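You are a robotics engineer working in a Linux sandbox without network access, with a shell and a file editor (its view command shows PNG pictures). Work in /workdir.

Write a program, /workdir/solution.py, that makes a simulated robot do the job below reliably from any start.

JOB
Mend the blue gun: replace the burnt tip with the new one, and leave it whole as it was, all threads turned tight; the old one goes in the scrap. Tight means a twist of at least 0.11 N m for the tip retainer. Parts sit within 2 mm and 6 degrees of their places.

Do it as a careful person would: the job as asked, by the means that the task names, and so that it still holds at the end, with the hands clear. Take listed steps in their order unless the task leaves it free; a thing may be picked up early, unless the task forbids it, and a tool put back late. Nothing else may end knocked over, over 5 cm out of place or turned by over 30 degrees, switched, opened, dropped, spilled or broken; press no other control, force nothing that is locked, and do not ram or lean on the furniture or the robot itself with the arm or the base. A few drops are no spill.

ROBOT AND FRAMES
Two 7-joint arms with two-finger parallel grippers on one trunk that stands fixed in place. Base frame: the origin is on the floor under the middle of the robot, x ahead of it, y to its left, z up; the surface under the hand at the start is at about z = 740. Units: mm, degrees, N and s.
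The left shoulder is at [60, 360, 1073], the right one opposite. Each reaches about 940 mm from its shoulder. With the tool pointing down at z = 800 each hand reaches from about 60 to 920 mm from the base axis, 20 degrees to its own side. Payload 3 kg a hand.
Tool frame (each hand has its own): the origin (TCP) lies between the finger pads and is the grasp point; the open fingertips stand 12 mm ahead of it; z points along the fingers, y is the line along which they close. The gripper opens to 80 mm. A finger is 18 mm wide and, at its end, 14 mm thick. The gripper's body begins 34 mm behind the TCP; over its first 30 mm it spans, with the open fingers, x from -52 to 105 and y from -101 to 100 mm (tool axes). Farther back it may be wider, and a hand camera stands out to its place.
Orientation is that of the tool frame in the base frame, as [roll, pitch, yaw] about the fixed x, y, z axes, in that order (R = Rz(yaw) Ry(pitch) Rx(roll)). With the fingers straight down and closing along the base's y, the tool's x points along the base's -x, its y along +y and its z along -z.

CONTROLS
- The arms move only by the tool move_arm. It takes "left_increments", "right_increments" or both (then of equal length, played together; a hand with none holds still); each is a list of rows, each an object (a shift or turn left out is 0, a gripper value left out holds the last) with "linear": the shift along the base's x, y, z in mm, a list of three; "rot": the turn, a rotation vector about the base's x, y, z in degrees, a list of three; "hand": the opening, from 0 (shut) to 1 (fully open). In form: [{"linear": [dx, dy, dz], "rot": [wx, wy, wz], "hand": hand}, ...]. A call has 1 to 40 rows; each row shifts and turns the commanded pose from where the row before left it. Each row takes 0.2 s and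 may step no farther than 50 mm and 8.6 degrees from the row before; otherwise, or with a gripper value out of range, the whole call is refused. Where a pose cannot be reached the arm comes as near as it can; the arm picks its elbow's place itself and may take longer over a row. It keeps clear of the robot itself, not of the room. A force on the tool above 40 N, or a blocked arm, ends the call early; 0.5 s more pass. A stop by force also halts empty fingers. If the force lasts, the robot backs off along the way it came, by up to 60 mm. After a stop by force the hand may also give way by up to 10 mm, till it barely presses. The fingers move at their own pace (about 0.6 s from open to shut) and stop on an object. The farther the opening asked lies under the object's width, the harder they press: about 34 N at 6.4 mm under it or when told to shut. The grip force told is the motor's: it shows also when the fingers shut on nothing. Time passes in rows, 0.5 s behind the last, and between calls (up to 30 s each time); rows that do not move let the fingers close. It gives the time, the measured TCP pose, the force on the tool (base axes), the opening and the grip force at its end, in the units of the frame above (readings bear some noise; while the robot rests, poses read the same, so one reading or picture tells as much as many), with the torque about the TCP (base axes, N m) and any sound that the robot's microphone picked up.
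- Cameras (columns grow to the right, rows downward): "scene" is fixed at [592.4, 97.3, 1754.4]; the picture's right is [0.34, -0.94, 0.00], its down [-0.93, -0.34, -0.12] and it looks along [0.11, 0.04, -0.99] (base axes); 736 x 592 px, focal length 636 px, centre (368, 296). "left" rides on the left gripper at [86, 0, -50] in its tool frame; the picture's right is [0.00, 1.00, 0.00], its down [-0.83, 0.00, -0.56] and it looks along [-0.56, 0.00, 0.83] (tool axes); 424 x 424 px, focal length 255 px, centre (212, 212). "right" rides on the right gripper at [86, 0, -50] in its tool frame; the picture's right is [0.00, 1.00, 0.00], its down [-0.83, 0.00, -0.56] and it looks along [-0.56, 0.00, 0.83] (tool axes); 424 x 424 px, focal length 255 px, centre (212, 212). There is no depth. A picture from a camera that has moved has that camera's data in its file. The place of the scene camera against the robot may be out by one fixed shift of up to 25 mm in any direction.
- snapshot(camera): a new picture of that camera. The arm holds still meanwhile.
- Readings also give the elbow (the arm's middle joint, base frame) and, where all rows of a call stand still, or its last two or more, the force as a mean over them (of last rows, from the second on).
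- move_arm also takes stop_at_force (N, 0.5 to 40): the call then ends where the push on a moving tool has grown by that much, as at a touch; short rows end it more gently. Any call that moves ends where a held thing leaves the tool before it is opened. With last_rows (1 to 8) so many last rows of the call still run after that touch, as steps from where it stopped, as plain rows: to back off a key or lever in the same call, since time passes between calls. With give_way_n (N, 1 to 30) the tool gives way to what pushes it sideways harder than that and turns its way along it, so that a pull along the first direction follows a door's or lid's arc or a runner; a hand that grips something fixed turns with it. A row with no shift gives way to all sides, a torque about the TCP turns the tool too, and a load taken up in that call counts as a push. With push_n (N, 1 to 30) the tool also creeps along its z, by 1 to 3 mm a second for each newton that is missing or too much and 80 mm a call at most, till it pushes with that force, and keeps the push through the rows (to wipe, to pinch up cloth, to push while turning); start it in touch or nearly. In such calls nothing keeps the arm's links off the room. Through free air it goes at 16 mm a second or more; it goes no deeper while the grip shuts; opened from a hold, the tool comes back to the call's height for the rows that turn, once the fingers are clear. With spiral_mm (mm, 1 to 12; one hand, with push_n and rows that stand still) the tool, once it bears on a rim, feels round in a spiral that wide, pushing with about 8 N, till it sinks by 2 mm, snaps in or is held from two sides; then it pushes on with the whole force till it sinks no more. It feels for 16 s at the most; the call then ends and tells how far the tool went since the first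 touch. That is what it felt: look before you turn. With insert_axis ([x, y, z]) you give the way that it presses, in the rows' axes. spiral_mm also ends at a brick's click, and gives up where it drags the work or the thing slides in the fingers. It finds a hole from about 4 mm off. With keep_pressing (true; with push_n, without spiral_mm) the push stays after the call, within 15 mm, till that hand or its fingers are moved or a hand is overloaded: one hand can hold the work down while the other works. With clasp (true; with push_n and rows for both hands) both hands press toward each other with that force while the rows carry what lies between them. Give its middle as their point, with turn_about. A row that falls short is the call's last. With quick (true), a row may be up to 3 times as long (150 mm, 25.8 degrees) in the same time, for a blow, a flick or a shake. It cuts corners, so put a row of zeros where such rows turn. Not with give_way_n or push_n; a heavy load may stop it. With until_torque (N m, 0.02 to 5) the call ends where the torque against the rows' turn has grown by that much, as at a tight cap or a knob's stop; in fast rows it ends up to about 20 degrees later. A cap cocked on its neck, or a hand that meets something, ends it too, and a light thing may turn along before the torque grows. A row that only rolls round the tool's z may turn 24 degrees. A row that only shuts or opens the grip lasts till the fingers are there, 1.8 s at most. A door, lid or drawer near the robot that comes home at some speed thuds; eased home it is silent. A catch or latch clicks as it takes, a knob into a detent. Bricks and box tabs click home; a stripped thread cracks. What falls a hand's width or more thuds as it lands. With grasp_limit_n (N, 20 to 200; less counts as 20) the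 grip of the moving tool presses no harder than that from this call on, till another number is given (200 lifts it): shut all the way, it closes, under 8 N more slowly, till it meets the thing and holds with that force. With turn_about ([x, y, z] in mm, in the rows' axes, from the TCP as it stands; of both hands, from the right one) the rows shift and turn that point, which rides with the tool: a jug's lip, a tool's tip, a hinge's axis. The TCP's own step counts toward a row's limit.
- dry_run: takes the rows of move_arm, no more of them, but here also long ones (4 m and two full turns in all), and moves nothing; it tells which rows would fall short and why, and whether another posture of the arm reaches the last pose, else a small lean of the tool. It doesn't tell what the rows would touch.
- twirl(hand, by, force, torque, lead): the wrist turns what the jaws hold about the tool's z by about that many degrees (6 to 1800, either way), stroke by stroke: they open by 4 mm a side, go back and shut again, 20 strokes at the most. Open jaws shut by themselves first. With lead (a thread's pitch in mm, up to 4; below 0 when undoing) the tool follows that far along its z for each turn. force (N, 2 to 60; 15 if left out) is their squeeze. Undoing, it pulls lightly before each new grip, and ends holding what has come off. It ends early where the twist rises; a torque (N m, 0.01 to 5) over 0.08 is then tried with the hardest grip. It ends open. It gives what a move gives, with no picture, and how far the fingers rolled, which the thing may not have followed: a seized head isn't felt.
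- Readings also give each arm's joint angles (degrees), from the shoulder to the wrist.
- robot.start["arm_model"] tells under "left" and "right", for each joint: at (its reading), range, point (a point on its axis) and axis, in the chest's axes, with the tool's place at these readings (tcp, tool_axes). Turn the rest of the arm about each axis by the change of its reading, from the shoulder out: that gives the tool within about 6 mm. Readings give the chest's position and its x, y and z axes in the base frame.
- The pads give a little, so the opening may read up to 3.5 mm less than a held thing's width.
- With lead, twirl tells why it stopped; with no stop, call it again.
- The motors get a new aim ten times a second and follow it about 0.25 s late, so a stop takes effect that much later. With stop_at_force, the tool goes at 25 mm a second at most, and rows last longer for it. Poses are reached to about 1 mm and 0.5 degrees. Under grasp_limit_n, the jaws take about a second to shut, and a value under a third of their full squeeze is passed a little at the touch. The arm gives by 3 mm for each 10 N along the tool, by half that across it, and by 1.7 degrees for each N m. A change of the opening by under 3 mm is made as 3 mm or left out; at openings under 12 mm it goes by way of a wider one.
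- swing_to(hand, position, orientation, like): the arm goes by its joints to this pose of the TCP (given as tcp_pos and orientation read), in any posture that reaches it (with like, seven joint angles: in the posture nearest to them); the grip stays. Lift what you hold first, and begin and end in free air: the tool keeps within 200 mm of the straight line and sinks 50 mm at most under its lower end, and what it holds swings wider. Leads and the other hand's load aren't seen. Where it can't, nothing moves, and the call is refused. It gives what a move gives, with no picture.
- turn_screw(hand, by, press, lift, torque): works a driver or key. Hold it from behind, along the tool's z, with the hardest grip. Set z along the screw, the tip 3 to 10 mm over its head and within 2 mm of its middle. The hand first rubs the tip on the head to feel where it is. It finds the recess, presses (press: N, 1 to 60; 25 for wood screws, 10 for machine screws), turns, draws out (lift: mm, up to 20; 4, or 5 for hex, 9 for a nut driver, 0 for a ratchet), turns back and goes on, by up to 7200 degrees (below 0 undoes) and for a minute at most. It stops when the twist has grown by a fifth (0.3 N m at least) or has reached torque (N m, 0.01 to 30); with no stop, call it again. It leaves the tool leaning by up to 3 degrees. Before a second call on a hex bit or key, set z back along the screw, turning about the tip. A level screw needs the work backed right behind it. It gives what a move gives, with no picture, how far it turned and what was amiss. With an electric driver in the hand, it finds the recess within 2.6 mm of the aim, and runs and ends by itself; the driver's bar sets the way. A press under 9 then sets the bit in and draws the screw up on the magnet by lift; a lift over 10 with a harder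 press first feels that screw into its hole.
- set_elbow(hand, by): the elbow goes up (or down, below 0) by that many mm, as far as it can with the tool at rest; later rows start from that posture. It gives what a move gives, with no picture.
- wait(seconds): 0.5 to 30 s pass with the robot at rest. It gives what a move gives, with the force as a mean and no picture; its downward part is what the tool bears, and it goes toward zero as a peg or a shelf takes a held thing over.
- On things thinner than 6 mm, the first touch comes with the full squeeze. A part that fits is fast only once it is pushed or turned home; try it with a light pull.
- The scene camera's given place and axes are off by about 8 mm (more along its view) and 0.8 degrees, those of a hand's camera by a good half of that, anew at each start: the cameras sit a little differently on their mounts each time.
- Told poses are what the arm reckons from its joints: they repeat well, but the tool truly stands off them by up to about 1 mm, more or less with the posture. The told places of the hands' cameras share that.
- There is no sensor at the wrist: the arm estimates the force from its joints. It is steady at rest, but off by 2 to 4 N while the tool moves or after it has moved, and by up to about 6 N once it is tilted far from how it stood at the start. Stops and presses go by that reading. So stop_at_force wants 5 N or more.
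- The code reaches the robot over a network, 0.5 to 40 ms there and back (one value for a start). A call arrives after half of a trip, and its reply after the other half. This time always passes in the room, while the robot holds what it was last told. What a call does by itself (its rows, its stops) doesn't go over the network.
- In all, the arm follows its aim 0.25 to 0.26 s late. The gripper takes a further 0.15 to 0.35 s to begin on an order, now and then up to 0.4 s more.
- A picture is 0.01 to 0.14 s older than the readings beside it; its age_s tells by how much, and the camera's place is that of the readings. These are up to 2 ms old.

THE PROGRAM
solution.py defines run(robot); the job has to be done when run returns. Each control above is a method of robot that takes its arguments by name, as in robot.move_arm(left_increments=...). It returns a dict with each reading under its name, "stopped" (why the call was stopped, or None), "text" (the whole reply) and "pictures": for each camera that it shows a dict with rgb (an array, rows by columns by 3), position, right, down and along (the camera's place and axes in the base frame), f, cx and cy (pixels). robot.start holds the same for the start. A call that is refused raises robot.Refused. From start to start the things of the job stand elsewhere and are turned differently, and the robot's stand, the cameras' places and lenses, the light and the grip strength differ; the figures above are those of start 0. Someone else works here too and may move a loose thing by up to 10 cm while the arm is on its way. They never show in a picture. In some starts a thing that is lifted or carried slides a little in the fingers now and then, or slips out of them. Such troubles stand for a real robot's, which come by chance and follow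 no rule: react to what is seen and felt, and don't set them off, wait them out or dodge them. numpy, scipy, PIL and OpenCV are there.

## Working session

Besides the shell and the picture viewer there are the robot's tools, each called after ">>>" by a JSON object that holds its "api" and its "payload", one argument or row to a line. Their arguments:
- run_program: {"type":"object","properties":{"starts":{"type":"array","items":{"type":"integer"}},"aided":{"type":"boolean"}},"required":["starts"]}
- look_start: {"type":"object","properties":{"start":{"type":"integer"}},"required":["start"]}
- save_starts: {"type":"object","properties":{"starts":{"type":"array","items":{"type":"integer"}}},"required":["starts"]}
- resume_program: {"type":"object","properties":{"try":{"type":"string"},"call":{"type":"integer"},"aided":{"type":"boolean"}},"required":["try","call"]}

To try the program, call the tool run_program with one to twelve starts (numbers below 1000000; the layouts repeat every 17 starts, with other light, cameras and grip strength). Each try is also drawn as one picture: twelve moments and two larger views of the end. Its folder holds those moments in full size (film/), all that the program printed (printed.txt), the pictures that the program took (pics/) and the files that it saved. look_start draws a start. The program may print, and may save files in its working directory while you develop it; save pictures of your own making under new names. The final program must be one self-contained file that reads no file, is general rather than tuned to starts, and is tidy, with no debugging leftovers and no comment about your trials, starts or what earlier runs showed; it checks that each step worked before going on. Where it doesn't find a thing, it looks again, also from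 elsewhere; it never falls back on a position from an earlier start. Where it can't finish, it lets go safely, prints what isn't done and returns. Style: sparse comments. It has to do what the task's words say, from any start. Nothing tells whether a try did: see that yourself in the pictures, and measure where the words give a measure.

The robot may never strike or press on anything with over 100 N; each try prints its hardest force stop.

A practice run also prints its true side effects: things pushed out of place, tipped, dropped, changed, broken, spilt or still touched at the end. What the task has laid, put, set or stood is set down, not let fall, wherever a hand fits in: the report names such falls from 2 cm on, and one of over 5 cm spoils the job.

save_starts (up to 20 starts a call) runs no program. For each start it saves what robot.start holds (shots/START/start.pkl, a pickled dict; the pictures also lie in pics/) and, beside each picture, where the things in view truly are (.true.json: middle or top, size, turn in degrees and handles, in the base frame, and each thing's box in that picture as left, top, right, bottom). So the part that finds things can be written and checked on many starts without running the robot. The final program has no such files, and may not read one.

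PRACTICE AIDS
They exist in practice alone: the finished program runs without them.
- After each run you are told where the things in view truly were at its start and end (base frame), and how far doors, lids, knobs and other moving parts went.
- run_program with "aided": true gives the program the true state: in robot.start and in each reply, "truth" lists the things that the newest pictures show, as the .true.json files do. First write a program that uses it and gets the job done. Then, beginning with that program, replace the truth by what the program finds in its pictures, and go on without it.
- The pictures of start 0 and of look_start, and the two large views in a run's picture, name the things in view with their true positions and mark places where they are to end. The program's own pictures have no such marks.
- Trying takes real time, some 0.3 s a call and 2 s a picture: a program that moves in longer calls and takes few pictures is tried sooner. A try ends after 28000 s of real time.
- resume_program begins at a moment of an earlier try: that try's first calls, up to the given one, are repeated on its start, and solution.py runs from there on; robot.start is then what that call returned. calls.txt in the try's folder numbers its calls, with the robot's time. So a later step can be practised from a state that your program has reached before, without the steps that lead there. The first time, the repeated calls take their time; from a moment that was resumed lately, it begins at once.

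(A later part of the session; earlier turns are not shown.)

```bash
cd /workdir && ls && cat mk.sh && wc -l src/* && cat src/a_vision.py
```

```text
__pycache__
ba.py
base.py
brief.sh
drop.py
drop2.py
e1.py
e2.py
e3.py
e4.py
e5.py
e6.py
e7.py
final.py
holds.pkl
lg.py
m.png
mk.sh
mont.py
ov.py
pics
runs
shots
show.sh
solution.py
src
src_v1
src_v2
src_v3
start0
survey.py
t1.py
t2.py
t3.py
t4.py
t5.py
t6.py
t_cal.py
t_cal2.py
tjob.py
tmc.py
tplan.py
tplan2.py
tv.py
tv2.py
tv3.py
tv4.py
tv5.py
tv6.py
u1.py
u10.py
u11.py
u12.py
u2.py
u3.py
u4.py
u5.py
u6.py
u7.py
u8.py
u9.py
x1.py
#!/bin/bash
cd /workdir
cat src/a_vision.py src/b_hand.py src/c_job.py > final.py
if [ "$1" = "final" ]; then cp final.py solution.py; else cat final.py src/z_dbg.py $1 > solution.py; fi
python3 -m py_compile solution.py && python3 -m pyflakes final.py 2>/dev/null; wc -l solution.py
  400 src/a_vision.py
  306 src/b_hand.py
  736 src/c_job.py
   79 src/z_dbg.py
 1521 total
"""Replace the burnt tip of the blue welding gun."""
import copy
import itertools

import cv2
import numpy as np
from scipy.ndimage import binary_fill_holes, map_coordinates
from scipy.optimize import least_squares
from scipy.spatial.transform import Rotation

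TABLE = 740.0
UP = np.array([0.0, 0.0, 1.0])
DOWN = np.diag([-1.0, 1.0, -1.0])

# Outlines as (height above the foot, radius).
NOZZLE = [(0, 16), (58, 16), (76, 11.5)]
RETAINER = [(0, 10.3), (18.5, 10.3)]
TIP = [(0, 3.8), (7, 3.8), (7, 6.5), (10, 6.5), (10, 4.9), (37, 4.9), (43, 3.3)]
HANDLE = [(64, 16), (200, 16)]
TRAY = np.array([94.0, 74.0, 28.0])
PIXEL_ERROR = 0.4


def unit(v):
    return np.asarray(v, float) / np.linalg.norm(v)


def turn(vector):
    return Rotation.from_rotvec(vector, degrees=True).as_matrix()


def heading(angle):
    return np.array([np.cos(np.radians(angle)), np.sin(np.radians(angle)), 0.0])


def bearing(v):
    return np.degrees(np.arctan2(v[1], v[0]))


def at(p, z):
    return np.array([p[0], p[1], z], float)


def flat(v):
    return float(np.hypot(v[0], v[1]))


def ramp(x, low, high):
    return np.clip((x - low) / (high - low), 0, 1)


def blur(image, sigma):
    return cv2.GaussianBlur(image.astype(np.float32), (0, 0), sigma)


def disc(radius):
    return cv2.getStructuringElement(cv2.MORPH_ELLIPSE, (2 * radius + 1,) * 2)


def filled(image):
    solid = (image > 0.5).astype(np.uint8)
    solid[-1:] = cv2.morphologyEx(solid[-1:], cv2.MORPH_CLOSE, np.ones((1, 81)))
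    return np.maximum(image, cv2.erode(binary_fill_holes(solid).astype(np.float32), disc(1)))


def sample(image, uv):
    return map_coordinates(image, [uv[..., 1] - 0.5, uv[..., 0] - 0.5], order=1, mode="nearest")


def corners(xs, ys, zs):
    return np.array(list(itertools.product(xs, ys, zs)), float)


def lathe(outline, foot, axis=UP):
    """The convex pieces of a turned part."""
    side = unit(np.cross(axis, UP if abs(axis[2]) < 0.7 else [1, 0, 0]))
    a = np.linspace(0, 2 * np.pi, 24, endpoint=False)[:, None]
    ring = np.cos(a) * side + np.sin(a) * np.cross(axis, side)
    return [np.vstack([foot + axis * z + ring * r for z, r in pair])
            for pair in zip(outline, outline[1:]) if pair[0][0] != pair[1][0]]


def tray_shape(x):
    box = corners((-0.5, 0.5), (-0.5, 0.5), (0, 1)) * TRAY
    return [box @ turn(UP * x[2]).T + at(x, TABLE)]


def finger_shapes(opening):
    """Tips and shanks of both fingers, in tool axes."""
    h = opening / 2
    tip = corners((-9, 9), (h, h + 14.5), (-3.5, 12))
    shank = np.vstack([corners((-9, 9), (h + 8, h + 16), [-3]), corners((-11, 11), (h + 18, h + 34), [-22]),
                       corners((-11, 11), (h + 12, h + 40), [-34])])
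    return [piece * [1, s, 1] for piece in (tip, shank) for s in (1, -1)]


def pad_edges(opening):
    """Points on the edges of the black pads, each with a neighbour further along the edge."""
    h = opening / 2 - 0.2
    even = np.linspace(0.2, 0.82, 7)
    edges = [((8.5, h, 10.4), (8.5, h + 9.4, 10.4), even),
             ((8.5, h + 9.4, 10.4), (8.5, h + 9.6, -4.55), even),
             ((8.5, h + 9.6, -4.55), (8.5, h, -4.55), even),
             ((8.5, h + 8.65, -4.55), (-8.5, h + 8.3, -4.9), even),
             ((-8.5, h + 8.3, -4.9), (-8.5, h, -4.9), even),
             ((-8.5, h, -4.9), (-8.5, h, 10.4), np.array([0.08, 0.16, 0.24, 0.8, 0.88]))]
    points, ahead = [], []
    for s, (a, b, t) in itertools.product((1, -1), edges):
        a, b = np.multiply(a, [1, s, 1]), np.multiply(b, [1, s, 1])
        points.append(a + t[:, None] * (b - a))
        ahead.append(points[-1] + 0.1 * s * (b - a))
    return np.vstack(points), np.vstack(ahead)


def calibrate(shots, eye, axes):
    """Where a hand's camera really sits, from its own pads. shots: (picture, opening)."""
    lens = shots[0][0]
    greys = [blur(picture["rgb"].mean(2), 0.8) for picture, _ in shots]
    edges = [pad_edges(opening) for _, opening in shots]

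    def mount(x):
        return eye + axes @ x[:3], axes @ turn(x[3:])

    def project(points, origin, frame):
        q = (points - origin) @ frame
        return q[..., :2] / q[..., 2:] * lens["f"] + (lens["cx"], lens["cy"])

    def outline(x, edge):
        uv, ahead = (project(points, *mount(x)) for points in edge)
        t = ahead - uv
        return uv, np.c_[t[:, 1], -t[:, 0]] / np.linalg.norm(t, axis=1)[:, None]

    span = np.arange(-14, 14.1, 0.7)
    shifts = corners(span, span, np.arange(-21, 21.1, 1.4))
    score = 0
    for grey, edge in zip(greys, edges):
        normal = outline(np.zeros(6), edge)[1][::3]
        uv = project(edge[0][::3], (eye + shifts @ axes.T)[:, None], axes)
        level = np.log(grey + 10)
        score += np.clip(sample(level, uv + 2 * normal) - sample(level, uv - 2 * normal), -0.3, 0.6).mean(1)
    x = np.r_[shifts[score.argmax()], 0, 0, 0]
    for width in (4, 2.5, 2):
        d = np.arange(-width, width + 0.01, 0.1)
        found = []
        for grey, edge in zip(greys, edges):
            uv, normal = outline(x, edge)
            line, step = uv[:, None] + d[:, None] * normal[:, None], 0.7 * normal[:, None]
            rise = sample(grey, line + step) - sample(grey, line - step)
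            k = rise.argmax(1)
            good = (rise.max(1) > 4) & (k > 0) & (k < len(d) - 1)
            found.append((edge, uv + d[k, None] * normal, normal * good[:, None]))

        def misfit(x):
            off = [((outline(x, edge)[0] - uv) * normal).sum(1) for edge, uv, normal in found]
            return np.r_[np.concatenate(off) / np.sqrt(len(found)), x[3:] / 0.45]

        x = least_squares(misfit, x, loss="soft_l1", f_scale=0.4).x
    return mount(x)


class View:
    """One picture, with its camera's place and maps of the colours that matter."""

    def __init__(self, picture, eye, axes, hidden=()):
        self.eye, self.axes, self.f = eye, axes, picture["f"]
        self.centre = np.array([picture["cx"], picture["cy"]], float)
        rgb = blur(picture["rgb"], 0.6) + 1
        self.size = np.array(rgb.shape[1::-1])
        self.slopes = np.gradient(np.log(blur(picture["rgb"], 0.8) + 12), axis=(0, 1))
        lit = rgb[rgb[..., 1] > np.percentile(rgb[..., 1], 30)]
        rgb /= np.median(lit / lit[:, 1:2], axis=0) * np.median(lit[:, 1])
        r, g, b = rgb.transpose(2, 0, 1)
        self.grey = rgb.mean(2)
        self.tint = (rgb.max(2) - rgb.min(2)) / (rgb.max(2) + 0.06)
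        chroma = r - b
        strength = chroma / (r + 0.04)
        hue = (g - b) / np.maximum(chroma, 0.02)

        def tinted(low, high, least):
            own = chroma * ramp(hue, low - 0.08, low) * ramp(hue, high + 0.08, high)
            sure = cv2.dilate(ramp(strength, least, least + 0.12) * (own > 0.5 * chroma), disc(2))
            image = sure * ramp(own / np.maximum(cv2.dilate(own, disc(2)), 0.1), 0.2, 0.8)
            shining = np.isin(glares, glares[cv2.dilate(image, disc(2)) > 0.7]) & small_glare
            return filled(cv2.morphologyEx(np.maximum(image, shining), cv2.MORPH_CLOSE, disc(2)))

        _, glares, stats, _ = cv2.connectedComponentsWithStats((picture["rgb"][..., 0] > 240).astype(np.uint8))
        small_glare = (stats[:, 4] < 3000)[glares]
        copper = tinted(0.2, 0.42, 0.3)
        around = cv2.morphologyEx(self.grey, cv2.MORPH_CLOSE, disc(17))
        self.colour = {"copper": copper,
                       "brass": tinted(0.52, 1.0, 0.26),
                       "yellow": tinted(0.62, 1.0, 0.42),
                       "burnt": np.maximum(copper, ramp(self.grey / around, 0.8, 0.4) * ramp(chroma, 0.3, 0.2)),
                       "blue": ramp((b - r) / (b + 0.04), 0.2, 0.4)}
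        self.open = ~self.covered(hidden, 3)

    def project(self, points):
        q = (np.asarray(points) - self.eye) @ self.axes
        return q[..., :2] / np.maximum(q[..., 2:], 5) * self.f + self.centre

    def on_level(self, uv, z):
        ray = np.concatenate([(uv - self.centre) / self.f, np.ones_like(uv[..., :1])], -1) @ self.axes.T
        return self.eye + ray * (z - self.eye[2]) / np.minimum(ray[..., 2:], -1e-3)

    def shows(self, points):
        uv = self.project(points)
        inside = ((uv > 4) & (uv < self.size - 4)).all(-1)
        u, v = np.moveaxis(np.clip(uv, 0, self.size - 1).astype(int), -1, 0)
        return inside & self.open[v, u]

    def draw(self, pieces, box):
        width, height = box[2] - box[0], box[3] - box[1]
        canvas = np.zeros((4 * height, 4 * width), np.uint8)
        for piece in pieces:
            uv = (self.project(piece) - box[:2]) * 4 - 0.5
            cv2.fillConvexPoly(canvas, cv2.convexHull(np.round(uv * 16).astype(np.int32)), 255, shift=4)
        return cv2.resize(canvas, (width, height), interpolation=cv2.INTER_AREA) / np.float32(255)

    def covered(self, pieces, margin):
        return cv2.dilate(self.draw(pieces, (0, 0, *self.size)), disc(margin)) > 0.05

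    def without(self, pieces, margin):
        """This view with some shapes masked out."""
        view = copy.copy(self)
        view.open = self.open & ~self.covered(pieces, margin)
        return view

    def share(self, colour, pieces):
        """How much of a shape shows the colour."""
        inside = self.covered(pieces, 0) & self.open
        return self.colour[colour][inside].sum() / max(inside.sum(), 1)

    def match(self, colour, pieces):
        """How well a shape has the colour and its upper and lower outline lies on edges, 0 to 1."""
        uv = self.project(np.vstack(pieces))
        low, high = (np.clip(bound, 0, self.size).astype(int) for bound in (uv.min(0) - 4, uv.max(0) + 5))
        if (high - low).min() < 3:
            return 0.0
        part = np.s_[low[1]:high[1], low[0]:high[0]]
        shape, keep = self.draw(pieces, (*low, *high)), self.open[part]
        dv, du = np.gradient(blur(shape, 0.6))
        across = self.slopes[0][part] * dv[..., None] + self.slopes[1][part] * du[..., None]
        edge = ramp(np.linalg.norm(across, axis=2) / (np.hypot(du, dv) + 1e-6), 0, 0.1)
        return np.prod([(image * weight)[keep].sum() / (weight[keep].sum() + 1)
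                        for image, weight in ((edge, abs(dv)), (self.colour[colour][part], shape))])

    def area(self, pixels, place):
        """The size in mm2 of so many pixels at that place."""
        return pixels * ((place - self.eye) @ self.axes[:, 2] / self.f) ** 2

    def bare(self):
        """The pixels that show bare bench: wide, smooth and grey."""
        level = blur(np.log(self.grey + 0.05), 1.0)
        slope = np.hypot(*np.gradient(level))
        rough = ((slope > 0.03) | (blur(self.tint, 1.0) > 0.24)).astype(np.uint8)
        rough = cv2.morphologyEx(rough, cv2.MORPH_CLOSE, disc(2))
        count, labels, stats, _ = cv2.connectedComponentsWithStats(1 - rough, connectivity=4)
        wide = [i for i in range(1, count) if stats[i, 4] > 7000 and np.median(self.grey[labels == i]) > 0.62]
        _, labels, stats, _ = cv2.connectedComponentsWithStats((~np.isin(labels, wide)).astype(np.uint8))
        return (labels == 0) | (stats[:, 4] < 70)[labels]

    def patches(self, colour, least=12):
        """The pixels of each patch of a colour."""
        mask = ((self.colour[colour] > 0.6) & self.open).astype(np.uint8)
        count, labels, stats, _ = cv2.connectedComponentsWithStats(cv2.morphologyEx(mask, cv2.MORPH_CLOSE, disc(1)))
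        return [np.argwhere(labels == i)[:, ::-1] + 0.5 for i in range(1, count) if stats[i, 4] >= least]


def fit(views, colour, shape, x, spread=99):
    """Moves shape(x) onto the colour in the views. Gives x and how well the outlines agree, 0 to 1."""
    x = start = np.array(x, float)
    prior = np.ones(len(x)) / np.square(spread)
    for sigma in (3.0, 1.0):
        crops, weights = [], []
        for view in views:
            uv = view.project(np.vstack(shape(x)))
            low = np.clip(uv.min(0) - 6 * sigma, 0, view.size).astype(int)
            high = np.clip(uv.max(0) + 6 * sigma, 0, view.size).astype(int)
            if (high - low).min() > 4:
                part, box = np.s_[low[1]:high[1], low[0]:high[0]], (*low, *high)
                crops.append((view, box, blur(view.colour[colour][part], sigma), view.open[part]))
                edges = np.square(np.gradient(blur(view.draw(shape(x), box), sigma))).sum()
                weights.append(np.full(view.open[part].sum(), 2 / (edges + 1) / PIXEL_ERROR ** 2))
        if not crops:
            return x, 0.0

        def drawn(x):
            pieces = shape(x)
            return np.concatenate([blur(view.draw(pieces, box), sigma)[keep] for view, box, _, keep in crops])

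        seen = np.concatenate([image[keep] for _, _, image, keep in crops])
        for _ in range(4):
            slope = np.array([drawn(x + d / 2) - drawn(x - d / 2) for d in np.eye(len(x))])
            pull = slope * np.concatenate(weights)
            step = np.linalg.solve(pull @ slope.T + np.diag(prior), pull @ (seen - drawn(x)) + prior * (start - x))
            x = x + np.clip(step, -8, 8)
            if abs(step).max() < 0.05:
                break
    model = drawn(x)
    return x, float(np.minimum(model, seen).sum() / (np.maximum(model, seen).sum() + 1e-6))


def over_bench(p):
    return 430 < p[0] < 940 and abs(p[1]) < 700


def patch_places(view, colour, z, areas):
    """Pixels, centre and long direction of each patch of a colour whose area (mm2) lies in the range."""
    for pixels in view.patches(colour):
        centre = view.on_level(pixels.mean(0), z)
        if over_bench(centre) and areas[0] < view.area(len(pixels), centre) < areas[1]:
            spread = np.cov(view.on_level(pixels, z)[:, :2].T)
            yield pixels, centre, bearing(np.linalg.eigh(spread)[1][:, 1])


def spot_gun(view, seat):
    """The nozzle's foot and the handle's bearing: a copper tube with a blue handle beside it."""
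    for _, centre, _ in patch_places(view, "copper", seat + 38, (500, 3600)):
        foot, score = fit([view], "copper", lambda x: lathe(NOZZLE, at(x, seat)), centre[:2])
        root = at(foot, TABLE + 29)
        blue = np.vstack([view.on_level(pixels, root[2]) - root for pixels in view.patches("blue")] + [UP * 999])
        blue = blue[np.linalg.norm(blue, axis=1) < 210]
        if score > 0.6 and len(blue) > 150:
            way, score = fit([view], "blue", lambda x: lathe(HANDLE, root, heading(x[0])), [bearing(blue.mean(0))])
            if score > 0.4:
                return at(foot, seat), way[0]
    return None


def spot_tray(view):
    """How well the yellow tray is seen, and its middle and turn."""
    best = (0.0, None)
    for pixels, centre, _ in patch_places(view, "yellow", TABLE + 14, (1500, 11000)):
        yellow = view.colour["yellow"] > 0.6
        near = np.argwhere(yellow)[:, ::-1] + 0.5
        near = near[np.linalg.norm(view.on_level(near, centre[2]) - centre, axis=1) < 62]
        whole = np.zeros(yellow.shape, np.float32)
        cv2.fillConvexPoly(whole, cv2.convexHull(np.vstack([pixels, near]).astype(np.int32)), 1)
        view.colour["tray"] = whole
        for angle in range(0, 180, 30):
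            x, score = fit([view], "tray", tray_shape, [*centre[:2], angle])
            score *= view.shows(tray_shape(x)[0]).mean() ** 0.25
            best = max(best, (score, x), key=lambda option: option[0])
    return best


def rest_fits(views, part, middle, angles):
    """The part fitted standing, and lying along each angle: (score, foot, axis), best first."""
    def lying(x):
        axis = heading(x[3]) * np.cos(np.radians(x[4])) + UP * np.sin(np.radians(x[4]))
        return x[:3] - axis * part.length / 2, axis

    free = 3 if len(views) > 1 else 0.01
    x, score = fit(views, part.colour, part.shape, at(middle, TABLE), (99, 99, free))
    options = [(score + 0.02, x, UP)]
    if part.outline is NOZZLE:
        x, score = fit(views, part.colour, lambda x: part.shape(x, -UP), x + UP * part.length, (99, 99, free))
        options.append((score - 0.01, x, -UP))
    low = views[0].on_level(views[0].project(middle), TABLE + part.width / 2 + 0.5)
    for angle in angles:
        x, score = fit(views, part.colour, lambda x: part.shape(*lying(x)), [*low, angle, 0], (99, 99, free, 99, free))
        options.append((score, *lying(x)))
    return sorted(options, key=lambda option: -option[0])


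def spot_part(view, part):
    """Every place where the part seems to be on the bench: (score, middle, axis)."""
    side = 1.6 * part.radius * part.length
    found = []
    for pixels, centre, angle in patch_places(view, part.colour, TABLE + part.length / 2, (0.2 * side, 2.2 * side)):
        if part.colour != "burnt" or 0.03 < sample(view.colour["copper"], pixels).mean() < 0.6:
            score, foot, axis = rest_fits([view], part, centre, (angle, angle + 180))[0]
            shown = view.shows(part.cloud(foot, axis)).mean()
            if score > 0.6 and shown > 0.6:
                found.append((score * shown, foot + axis * part.length / 2, axis))
    return found


def bore_is_up(views, retainer):
    """Whether a standing retainer shows its wide threaded bore rather than its narrow hole."""
    ring, ratios = np.array([heading(angle) for angle in range(0, 360, 15)]), []
    for view in views:
        middle = retainer.middle()
        x, _ = fit([view], retainer.colour, lambda x: retainer.shape(at(x, middle[2] - retainer.length / 2)), middle[:2])
        top = at(x, middle[2] + retainer.length / 2)
        inner, outer = (sample(view.grey, view.project(top + r * ring)) for r in (6.6, 8.8))
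        ratios.append(np.median(inner / outer))
    return np.mean(ratios) < 0.72


def clutter(views, centre, span, apart=()):
    """Bench points round the centre, and which of them no view shows as bare."""
    steps = np.arange(-span, span + 1, 4.0)
    points = corners(centre[0] + steps, centre[1] + steps, [TABLE])
    seen, bare = np.zeros((2, len(points)), bool)
    for view in views:
        shown, uv = view.shows(points), view.project(points)
        seen |= shown
        bare |= shown & (sample((view.bare() | view.covered(apart, 9)).astype(np.float32), uv) > 0.5)
    return points, seen & ~bare, seen
```

```bash
cd /workdir && cat src/b_hand.py && cat src/z_dbg.py
```

```text
UPPER_ARM, FOREARM = 326.4, 392.6


class Trouble(Exception):
    """A step did not work out."""


class Lost(Trouble):
    """A thing is nowhere to be seen."""


class Part:
    def __init__(self, name, outline, colour, width, grip, seat, place):
        self.name, self.outline, self.colour = name, outline, colour
        self.width = width  # the opening that holds it
        self.grip = grip  # from its foot up to where it is held
        self.seat = seat  # the height of its foot on the gun
        self.length = outline[-1][0]
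        self.radius = max(r for _, r in outline)
        self.place = place  # "gun", "hand", "bench", "scrap" or None
        self.foot, self.axis = None, UP
        self.home = False  # back on the gun for good
        self.doubted = []  # places where it was looked for in vain
        self.barred = []  # poses in which taking it or setting it down did not work

    def shape(self, foot=None, axis=UP):
        return lathe(self.outline, self.foot, self.axis) if foot is None else lathe(self.outline, foot, axis)

    def profile(self):
        along = np.linspace(0, self.length, int(self.length / 4) + 2)
        return along, np.interp(along, *np.transpose(self.outline))

    def cloud(self, foot, axis):
        return np.vstack([piece[::2] for piece in lathe(list(zip(*self.profile())), foot, axis)])

    def middle(self):
        return self.foot + self.axis * self.length / 2

    def standing(self):
        return abs(self.axis[2]) > 0.9

    def put(self, place, foot, axis=UP):
        self.place, self.foot, self.axis, self.home = place, foot, axis, False

    def lay(self, middle, axis):
        self.put("bench", middle - axis * self.length / 2, axis)

    def landing(self, pitch):
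        """For a hold that is upright at this pitch: by how many quarter turns it can be set down off upright, and at
        which pitch. What is missing to a rest, it tips by itself."""
        for quarters in (0, 1, -1, 2, -2):
            exact = pitch - 90 * quarters
            leeway = 28 if quarters % 2 or self.outline is RETAINER else 0
            if -20 - leeway <= exact <= 50 + leeway:
                return quarters, np.clip(exact, -20, 50)
        return 1, 0.0


class Pose:
    """A tool pose: fingers down, turned by yaw, then leant by a level rotation vector."""

    def __init__(self, p, yaw=0.0, lean=(0, 0, 0)):
        self.p, self.yaw, self.lean = np.array(p, float), float(yaw), np.array(lean, float)
        self.R = turn(self.lean) @ turn(UP * yaw) @ DOWN

    def to(self, p):
        return Pose(p, self.yaw, self.lean)

    def moved(self, shift):
        return self.to(self.p + shift)

    def at_height(self, z):
        return self.to(at(self.p, z))

    def like(self, other):
        return np.linalg.norm(self.p - other.p) < 8 and np.linalg.norm(self.R - other.R) < 0.2

    def carry(self, points):
        return points @ self.R.T + self.p


def pitched(p, yaw, pitch):
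    """A pose with the jaws level and the camera's side raised by pitch."""
    return Pose(p, yaw, pitch * heading(yaw + 90))


def between(start, goal, pace):
    sweep = np.hypot(goal.yaw - start.yaw, np.linalg.norm(goal.lean - start.lean))
    count = int(np.ceil(max(np.linalg.norm(goal.p - start.p) / pace, sweep / 7.5, 1)))
    ends = (start.p, goal.p), (start.yaw, goal.yaw), (start.lean, goal.lean)
    return [Pose(*(a + t * (b - a) for a, b in ends)) for t in np.linspace(0, 1, count + 1)]


def path(start, goal, pace):
    steps = between(start, goal, pace)
    return [{"linear": (b.p - a.p).tolist(),
             "rot": Rotation.from_matrix(b.R @ a.R.T).as_rotvec(degrees=True).round(4).tolist()}
            for a, b in zip(steps, steps[1:])]


def upright_pitch(axis):
    """The pitch of the hand that turns an axis, given in tool axes, upward."""
    return np.degrees(np.arctan2(axis[0], -axis[2]))


def hand_boxes(opening):
    """Boxes round the fingers, gripper, camera and flange, in tool axes."""
    h = opening / 2
    boxes = [((-22, -101, -64), (22, 101, -34)), ((-33, -101, -100), (33, 101, -64)),
             ((-52, -20, -100), (-30, 20, -55)), ((68, -18, -85), (110, 18, -38)),
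             ((-47, -88, -150), (47, 88, -100)), ((-56, -56, -260), (56, 56, -150))]
    for x, y0, y1, z0, z1 in ((9, 0, 14.5, -4, 11), (10, 8, 24, -14, -4), (11, 12, 40, -34, -14)):
        boxes += [((-x, h + y0, z0), (x, h + y1, z1)), ((-x, -h - y1, z0), (x, -h - y0, z1))]
    return np.array(boxes, float)


def lowest(pose, opening):
    """How far the hand reaches below its TCP."""
    return -(hand_boxes(opening) * pose.R[2]).min(1).sum(1).min()


def clearance(pose, opening, points):
    """The gap between the hand and the points, up to 25 mm."""
    q = (points - pose.p) @ pose.R
    q = q[(abs(q[:, 0] - 27) < 110) & (abs(q[:, 1]) < 127) & (q[:, 2] < 37)]
    gap = 25.0
    for low, high in hand_boxes(opening) if len(q) else ():
        outside = np.maximum(np.maximum(low - q, q - high), 0)
        gap = min(gap, np.sqrt(np.square(outside).sum(1).min()))
    return gap


class Hand:
    def __init__(self, robot, readings, side):
        self.robot, self.readings, self.side = robot, readings, side
        self.sign = 1 if side == "left" else -1
        model = readings["arm_model"][side]
        self.shoulder = np.add(readings["chest position"], model["point"][0])
        self.roll_range = model["range"][6]
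        self.load = None
        self.base, self.axis = np.zeros(3), -UP  # the load's foot and axis, in tool axes
        self.sure = True  # whether these are known well enough to fit the load
        self.resting = False
        self.aim = Pose(self.shoulder)
        self.aim = pose = self.pose
        picture = readings["pictures"][side]
        self.told = (pose.R.T @ (picture["position"] - pose.p),
                     pose.R.T @ np.array([picture["right"], picture["down"], picture["along"]]).T)
        self.shots, self.mount = [], self.told

    @property
    def opening(self):
        return min(self.readings[self.side + "_opening"], 80.0)

    @property
    def pose(self):
        p = np.array(self.readings[self.side + "_tcp_pos"], float)
        R = Rotation.from_euler("xyz", self.readings[self.side + "_orientation"], degrees=True).as_matrix()
        axis = np.cross(-UP, R[:, 2])
        lean = axis / (np.linalg.norm(axis) + 1e-12) * np.degrees(np.arccos(np.clip(-R[2, 2], -1, 1)))
        yaw = bearing((turn(lean).T @ R @ DOWN)[:, 0])
        off = self.sign * (self.readings[self.side + "_joint angles"][6] - self.roll(Pose(p, yaw, lean)))
        if flat(lean) > 40:
            off = self.aim.yaw - yaw
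        return Pose(p, yaw + 360 * round(off / 360), lean)

    @property
    def pitch(self):
        return upright_pitch(self.axis)

    def held(self, pose):
        return pose.carry(self.base), pose.R @ self.axis

    def hang(self, pose):
        """How far the hand and its load reach below the TCP."""
        load = np.vstack(self.load.shape(*self.held(pose)))[:, 2].min() if self.load else np.inf
        return max(lowest(pose, self.opening), pose.p[2] - load)

    def roll(self, pose):
        """About where the last joint stands at this pose."""
        return self.sign * (pose.yaw - bearing(pose.p - 207 * pose.R[:, 2] - self.shoulder))

    def slack(self, pose):
        """How much of the arm's reach is left at this pose."""
        flange = pose.p - 207 * pose.R[:, 2] - self.shoulder
        along = flange @ pose.R[:, 2]
        return UPPER_ARM + FOREARM - np.hypot(np.sqrt(flange @ flange - along ** 2) - 88, along)

    def overbent(self, pose):
        """Whether the tool leans out past the forearm by more than the wrist allows."""
        z = pose.R[:, 2]
        flange = pose.p - 207 * z - self.shoulder
        out = unit(at(flange, 0))
        lean, aside = np.arctan2(z @ out, -z[2]), np.arcsin(z @ np.cross(UP, out))
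        wrist = [flat(flange) - 88 * np.cos(lean), flange[2] - 88 * np.sin(lean)]
        drop = np.arccos(min((flat(wrist) ** 2 + FOREARM ** 2 - UPPER_ARM ** 2) / (2 * FOREARM * flat(wrist)), 1))
        bend = 78 + bearing(wrist) - np.degrees(drop + lean)
        return bend < -5 and np.hypot(bend, np.degrees(aside)) > 29

    def reaches(self, pose, spare=12):
        return (self.slack(pose) >= spare and self.roll_range[0] + 14 < self.roll(pose) < self.roll_range[1] - 14
                and not self.overbent(pose))

    def gap(self, pose, opening, points):
        """The gap between hand or wrist and the points, up to 25 mm."""
        gap = clearance(pose, opening, points)
        if flat(pose.lean) > 20:
            z = pose.R[:, 2]
            inward = at(self.shoulder - pose.p, 0)
            wrist = pose.p - 207 * z + 88 * unit(inward - z * (inward @ z))
            gap = min(gap, np.linalg.norm(points - wrist, axis=1).min() - 65)
        return gap

    def within_reach(self, pose):
        while self.slack(pose) < 15:
            pose = pose.moved(5 * unit(at(self.shoulder - pose.p, 0)))
        return pose

    def call(self, control, **arguments):
        reply = getattr(self.robot, control)(**arguments)
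        self.readings.update(reply)
        self.resting = False
        return reply

    def rows(self, rows, goal=None, **options):
        """Plays rows and keeps track of the commanded pose, which reads steadier than the measured one."""
        start, goal = self.aim, goal or self.aim
        for first in range(0, len(rows), 40):
            reply = self.call("move_arm", **{self.side + "_increments": rows[first:first + 40]}, **options)
            if reply["stopped"]:
                break
        self.aim = goal
        now, way = self.pose, goal.p - start.p
        if reply["stopped"]:
            goal = goal.to(start.p + way * ((now.p - start.p) @ way) / (way @ way + 1e-9))
        off = now.p - goal.p
        goal = goal.moved(off if np.linalg.norm(off) > 2 else 0.3 * off)
        self.aim = goal if np.linalg.norm(now.R - goal.R) < 0.025 else now.to(goal.p)
        part = self.load
        if part and (self.opening < part.width - 3.5 or "left the" in (reply["stopped"] or "")):
            self.load = None
            part.put(None, at(now.p, TABLE))
            raise Trouble(f"the {part.name} slipped out of the fingers")
        return reply

    def can_follow(self, *goals):
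        rows = [row for a, b in zip((self.aim, *goals), goals) for row in path(a, b, 48)]
        return len(rows) <= 40 and "short" not in self.robot.dry_run(**{self.side + "_increments": rows})["text"]

    def go(self, goal, pace=40, opening=None):
        rows = path(self.aim, goal, pace)
        if opening is not None:
            rows[0]["hand"] = opening / 80
        stopped = self.rows(rows, goal)["stopped"]
        if stopped:
            raise Trouble(f"the {self.side} arm was stopped: {stopped}")

    def lower(self, goal):
        """Moves in among things, slowly enough to stop at a touch."""
        if self.feel(goal, 12, 5):
            raise Trouble(f"the {self.side} hand met something")

    def settle(self, goal):
        for limit in (0.8, 1.0, 2.5):
            if np.linalg.norm(goal.p - self.pose.p) < limit:
                return
            self.lower(goal)
        if np.linalg.norm(goal.p - self.pose.p) > limit:
            raise Trouble(f"the {self.side} arm falls short")

    def feel(self, goal, force, pace):
        """Moves slowly; tells whether the tool met something on the way."""
        return bool(self.rows(path(self.aim, goal, pace), goal, stop_at_force=force)["stopped"])

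    def twirl(self, **arguments):
        reply = self.call("twirl", hand=self.side, **arguments)
        self.aim = self.pose
        return reply["fingers rolled"], reply["stopped"] or ""

    def open(self, opening):
        self.load = None
        self.rows([{"hand": min(opening / 80, 1.0)}, {}])

    def shut_on(self, part, square=True):
        """Grips a part where it is known to be; tells whether it was there."""
        wide, pose = self.opening, self.aim
        self.rows([{"hand": 0.0}] + [{}] * 3)
        if not part.width - 3 < self.opening < min(wide - 1.5, part.width + 4.5 if square else 80):
            self.open(wide)
            return False
        axis, middle = part.axis @ pose.R, (part.middle() - pose.p) @ pose.R * [1, 0, 1]
        self.load, self.axis = part, unit(axis * [1, not square, 1])
        self.base = middle - self.axis * part.length / 2
        self.sure = square and abs(self.opening - part.width) < 1.8
        return True

    def look(self, picture=None):
        picture = picture or self.robot.snapshot(camera=self.side)["pictures"][self.side]
        if len(self.shots) < 4 and self.opening > 75:
            self.shots.append((picture, self.opening))
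            self.mount = calibrate(self.shots, *self.told)
        pose = self.pose
        return View(picture, pose.carry(self.mount[0]), pose.R @ self.mount[1],
                    [pose.carry(piece) for piece in finger_shapes(self.opening)])


# ---------------- practice logging (not part of the final program)
import pickle as _pk, sys as _sys
np.set_printoptions(precision=1, suppress=True, linewidth=220)
_LOG = [0]; _TRUTH = {}; _NOW = {}
_NAMES = {'nozzle': 'gas nozzle', 'retainer': 'tip retainer', 'burnt tip': 'burnt tip', 'new tip': 'new tip'}
def _who():
    f = _sys._getframe(2); names = []
    while f:
        n = f.f_code.co_name
        if n in Job.__dict__ and n not in ('run', 'work', 'travel', 'use', 'look_from', 'take', 'mount'): names.append(n)
        f = f.f_back
    return '/'.join(names[1::-1])
_call = Hand.call; _N = [0]
def _dcall(self, control, **a):
    r = _call(self, control, **a); _N[0] += 1
    s = self.side
    rows = a.get(s + '_increments')
    opt = ' '.join(f'{k[:6]}={v}' for k, v in a.items() if 'increments' not in k and k != 'hand')
    extra = [l for l in r['text'].split('\n') if not l.startswith(('left_', 'right_', 'chest', 'clock', 'left joints', 'right joints', 'hardest press', 'stops so far'))]
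    extra = ['STOP' if 'changed by as much' in e else e[:130] for e in extra]
    P = self.pose
    print(f"#{_N[0]} {r['clock']:.0f}s {s[0].upper()} {_who()} n{len(rows or [])} {opt} p{P.p} y{P.yaw:.0f} l{P.lean[:2]} f{np.array(r[s + '_wrist_force']).round()} w{r[s + '_opening']} J{r[s + '_joint angles'][6]:.0f}", *extra)
    if 'left the' in (r['stopped'] or '') or (self.load and self.opening < self.load.width - 3.5): self.look()
    return r
Hand.call = _dcall
_cf = Hand.can_follow
def _dcf(self, *g):
    r = _cf(self, *g); _N[0] += 1; print('   dry', round(g[-1].yaw), r); return r
Hand.can_follow = _dcf
_look = Hand.look
def _dlook(self, picture=None):
    truth = None
    if picture is None:
        r = self.robot.snapshot(camera=self.side); picture = r['pictures'][self.side]; truth = r.get('truth'); _N[0] += 1
    v = _look(self, picture); P = self.pose
    e = dict(picture, rgb=cv2.imencode('.png', picture['rgb'])[1], p=P.p, R=P.R, w=self.opening, name=_who(), truth=truth, mount=self.mount, side=self.side, t=self.readings['clock'], load=self.load and self.load.name, base=self.base, axis=self.axis)
    with open('log.pkl', 'ab') as f: _pk.dump(e, f)
    line = f"   PIC {_LOG[0]} {_who()}"; _LOG[0] += 1; _NOW.clear()
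    for t in truth or []:
        if t['name'] in ('gas nozzle', 'tip retainer', 'burnt tip', 'new tip', 'scrap', 'tip holder'):
            now = (tuple(int(c) for c in t.get('centre', t.get('top'))), t.get('tilt')); _NOW[t['name']] = now
            if _TRUTH.get(t['name']) != now: line += f" | {t['name']} {now[0]} tilt {now[1]} yaw {t['yaw']:.0f}"
            _TRUTH[t['name']] = now
    print(line)
    return v
Hand.look = _dlook
def _err(part, middle):
    t = _TRUTH.get(_NAMES[part.name])
    return f"{part.name} at {middle} err {middle - t[0] if t else None} true tilt {t and t[1]}"
def _wrap(name, show):
    f = getattr(Job, name)
    def g(self, *a, **k):
        r = f(self, *a, **k)
        print('   >>', name, show(self, a, r))
        return r
    setattr(Job, name, g)
def _hold(j, a, r):
    h = a[0]; foot, axis = h.held(h.pose)
    return f"base {h.base} pitch {h.pitch:.0f} sure {h.sure} " + _err(h.load, foot + axis * h.load.length / 2)
_wrap('survey', lambda j, a, r: f"{j.gun} {j.handle:.0f} tray {j.tray} tip {j.new.foot} {j.worker.side}")
_wrap('measure_gun', lambda j, a, r: f"{np.round(j.gun, 2).tolist()} {j.rise:.2f}")
_wrap('locate', lambda j, a, r: f"axis {a[1].axis.round(2).tolist()} " + _err(a[1], a[1].middle()))
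_wrap('seen_on_gun', lambda j, a, r: f"{a[0].name} {r} {a[0].foot[2] - a[0].seat:.1f}")
_wrap('seen_in_tray', lambda j, a, r: r)
_wrap('check_hold', _hold)
_wrap('find', lambda j, a, r: _err(a[0], a[0].middle()))
_close = Job.close_on
def _dclose(self, hand, part, pose, opening, square):
    print(f"   >> grasp {hand.side} {part.name} p{pose.p} yaw {pose.yaw:.0f} pitch {pose.lean @ heading(pose.yaw + 90):.0f} open {opening:.0f} square {square}")
    return _close(self, hand, part, pose, opening, square)
Job.close_on = _dclose
_wrap('plan_park', lambda j, a, r: f"p{r[0].p} yaw {r[0].yaw:.0f} lean {flat(r[0].lean):.0f} axis {r[2]}")
import builtins as _b
_FULL = open('full.txt', 'w')
def print(*a):
    s = ' '.join(map(str, a)); _FULL.write(s + '\n'); _FULL.flush()
    if s.startswith(('Trying', 'Stopping', 'The gun', 'While', 'DROP')): _b.print(s[:160])
```

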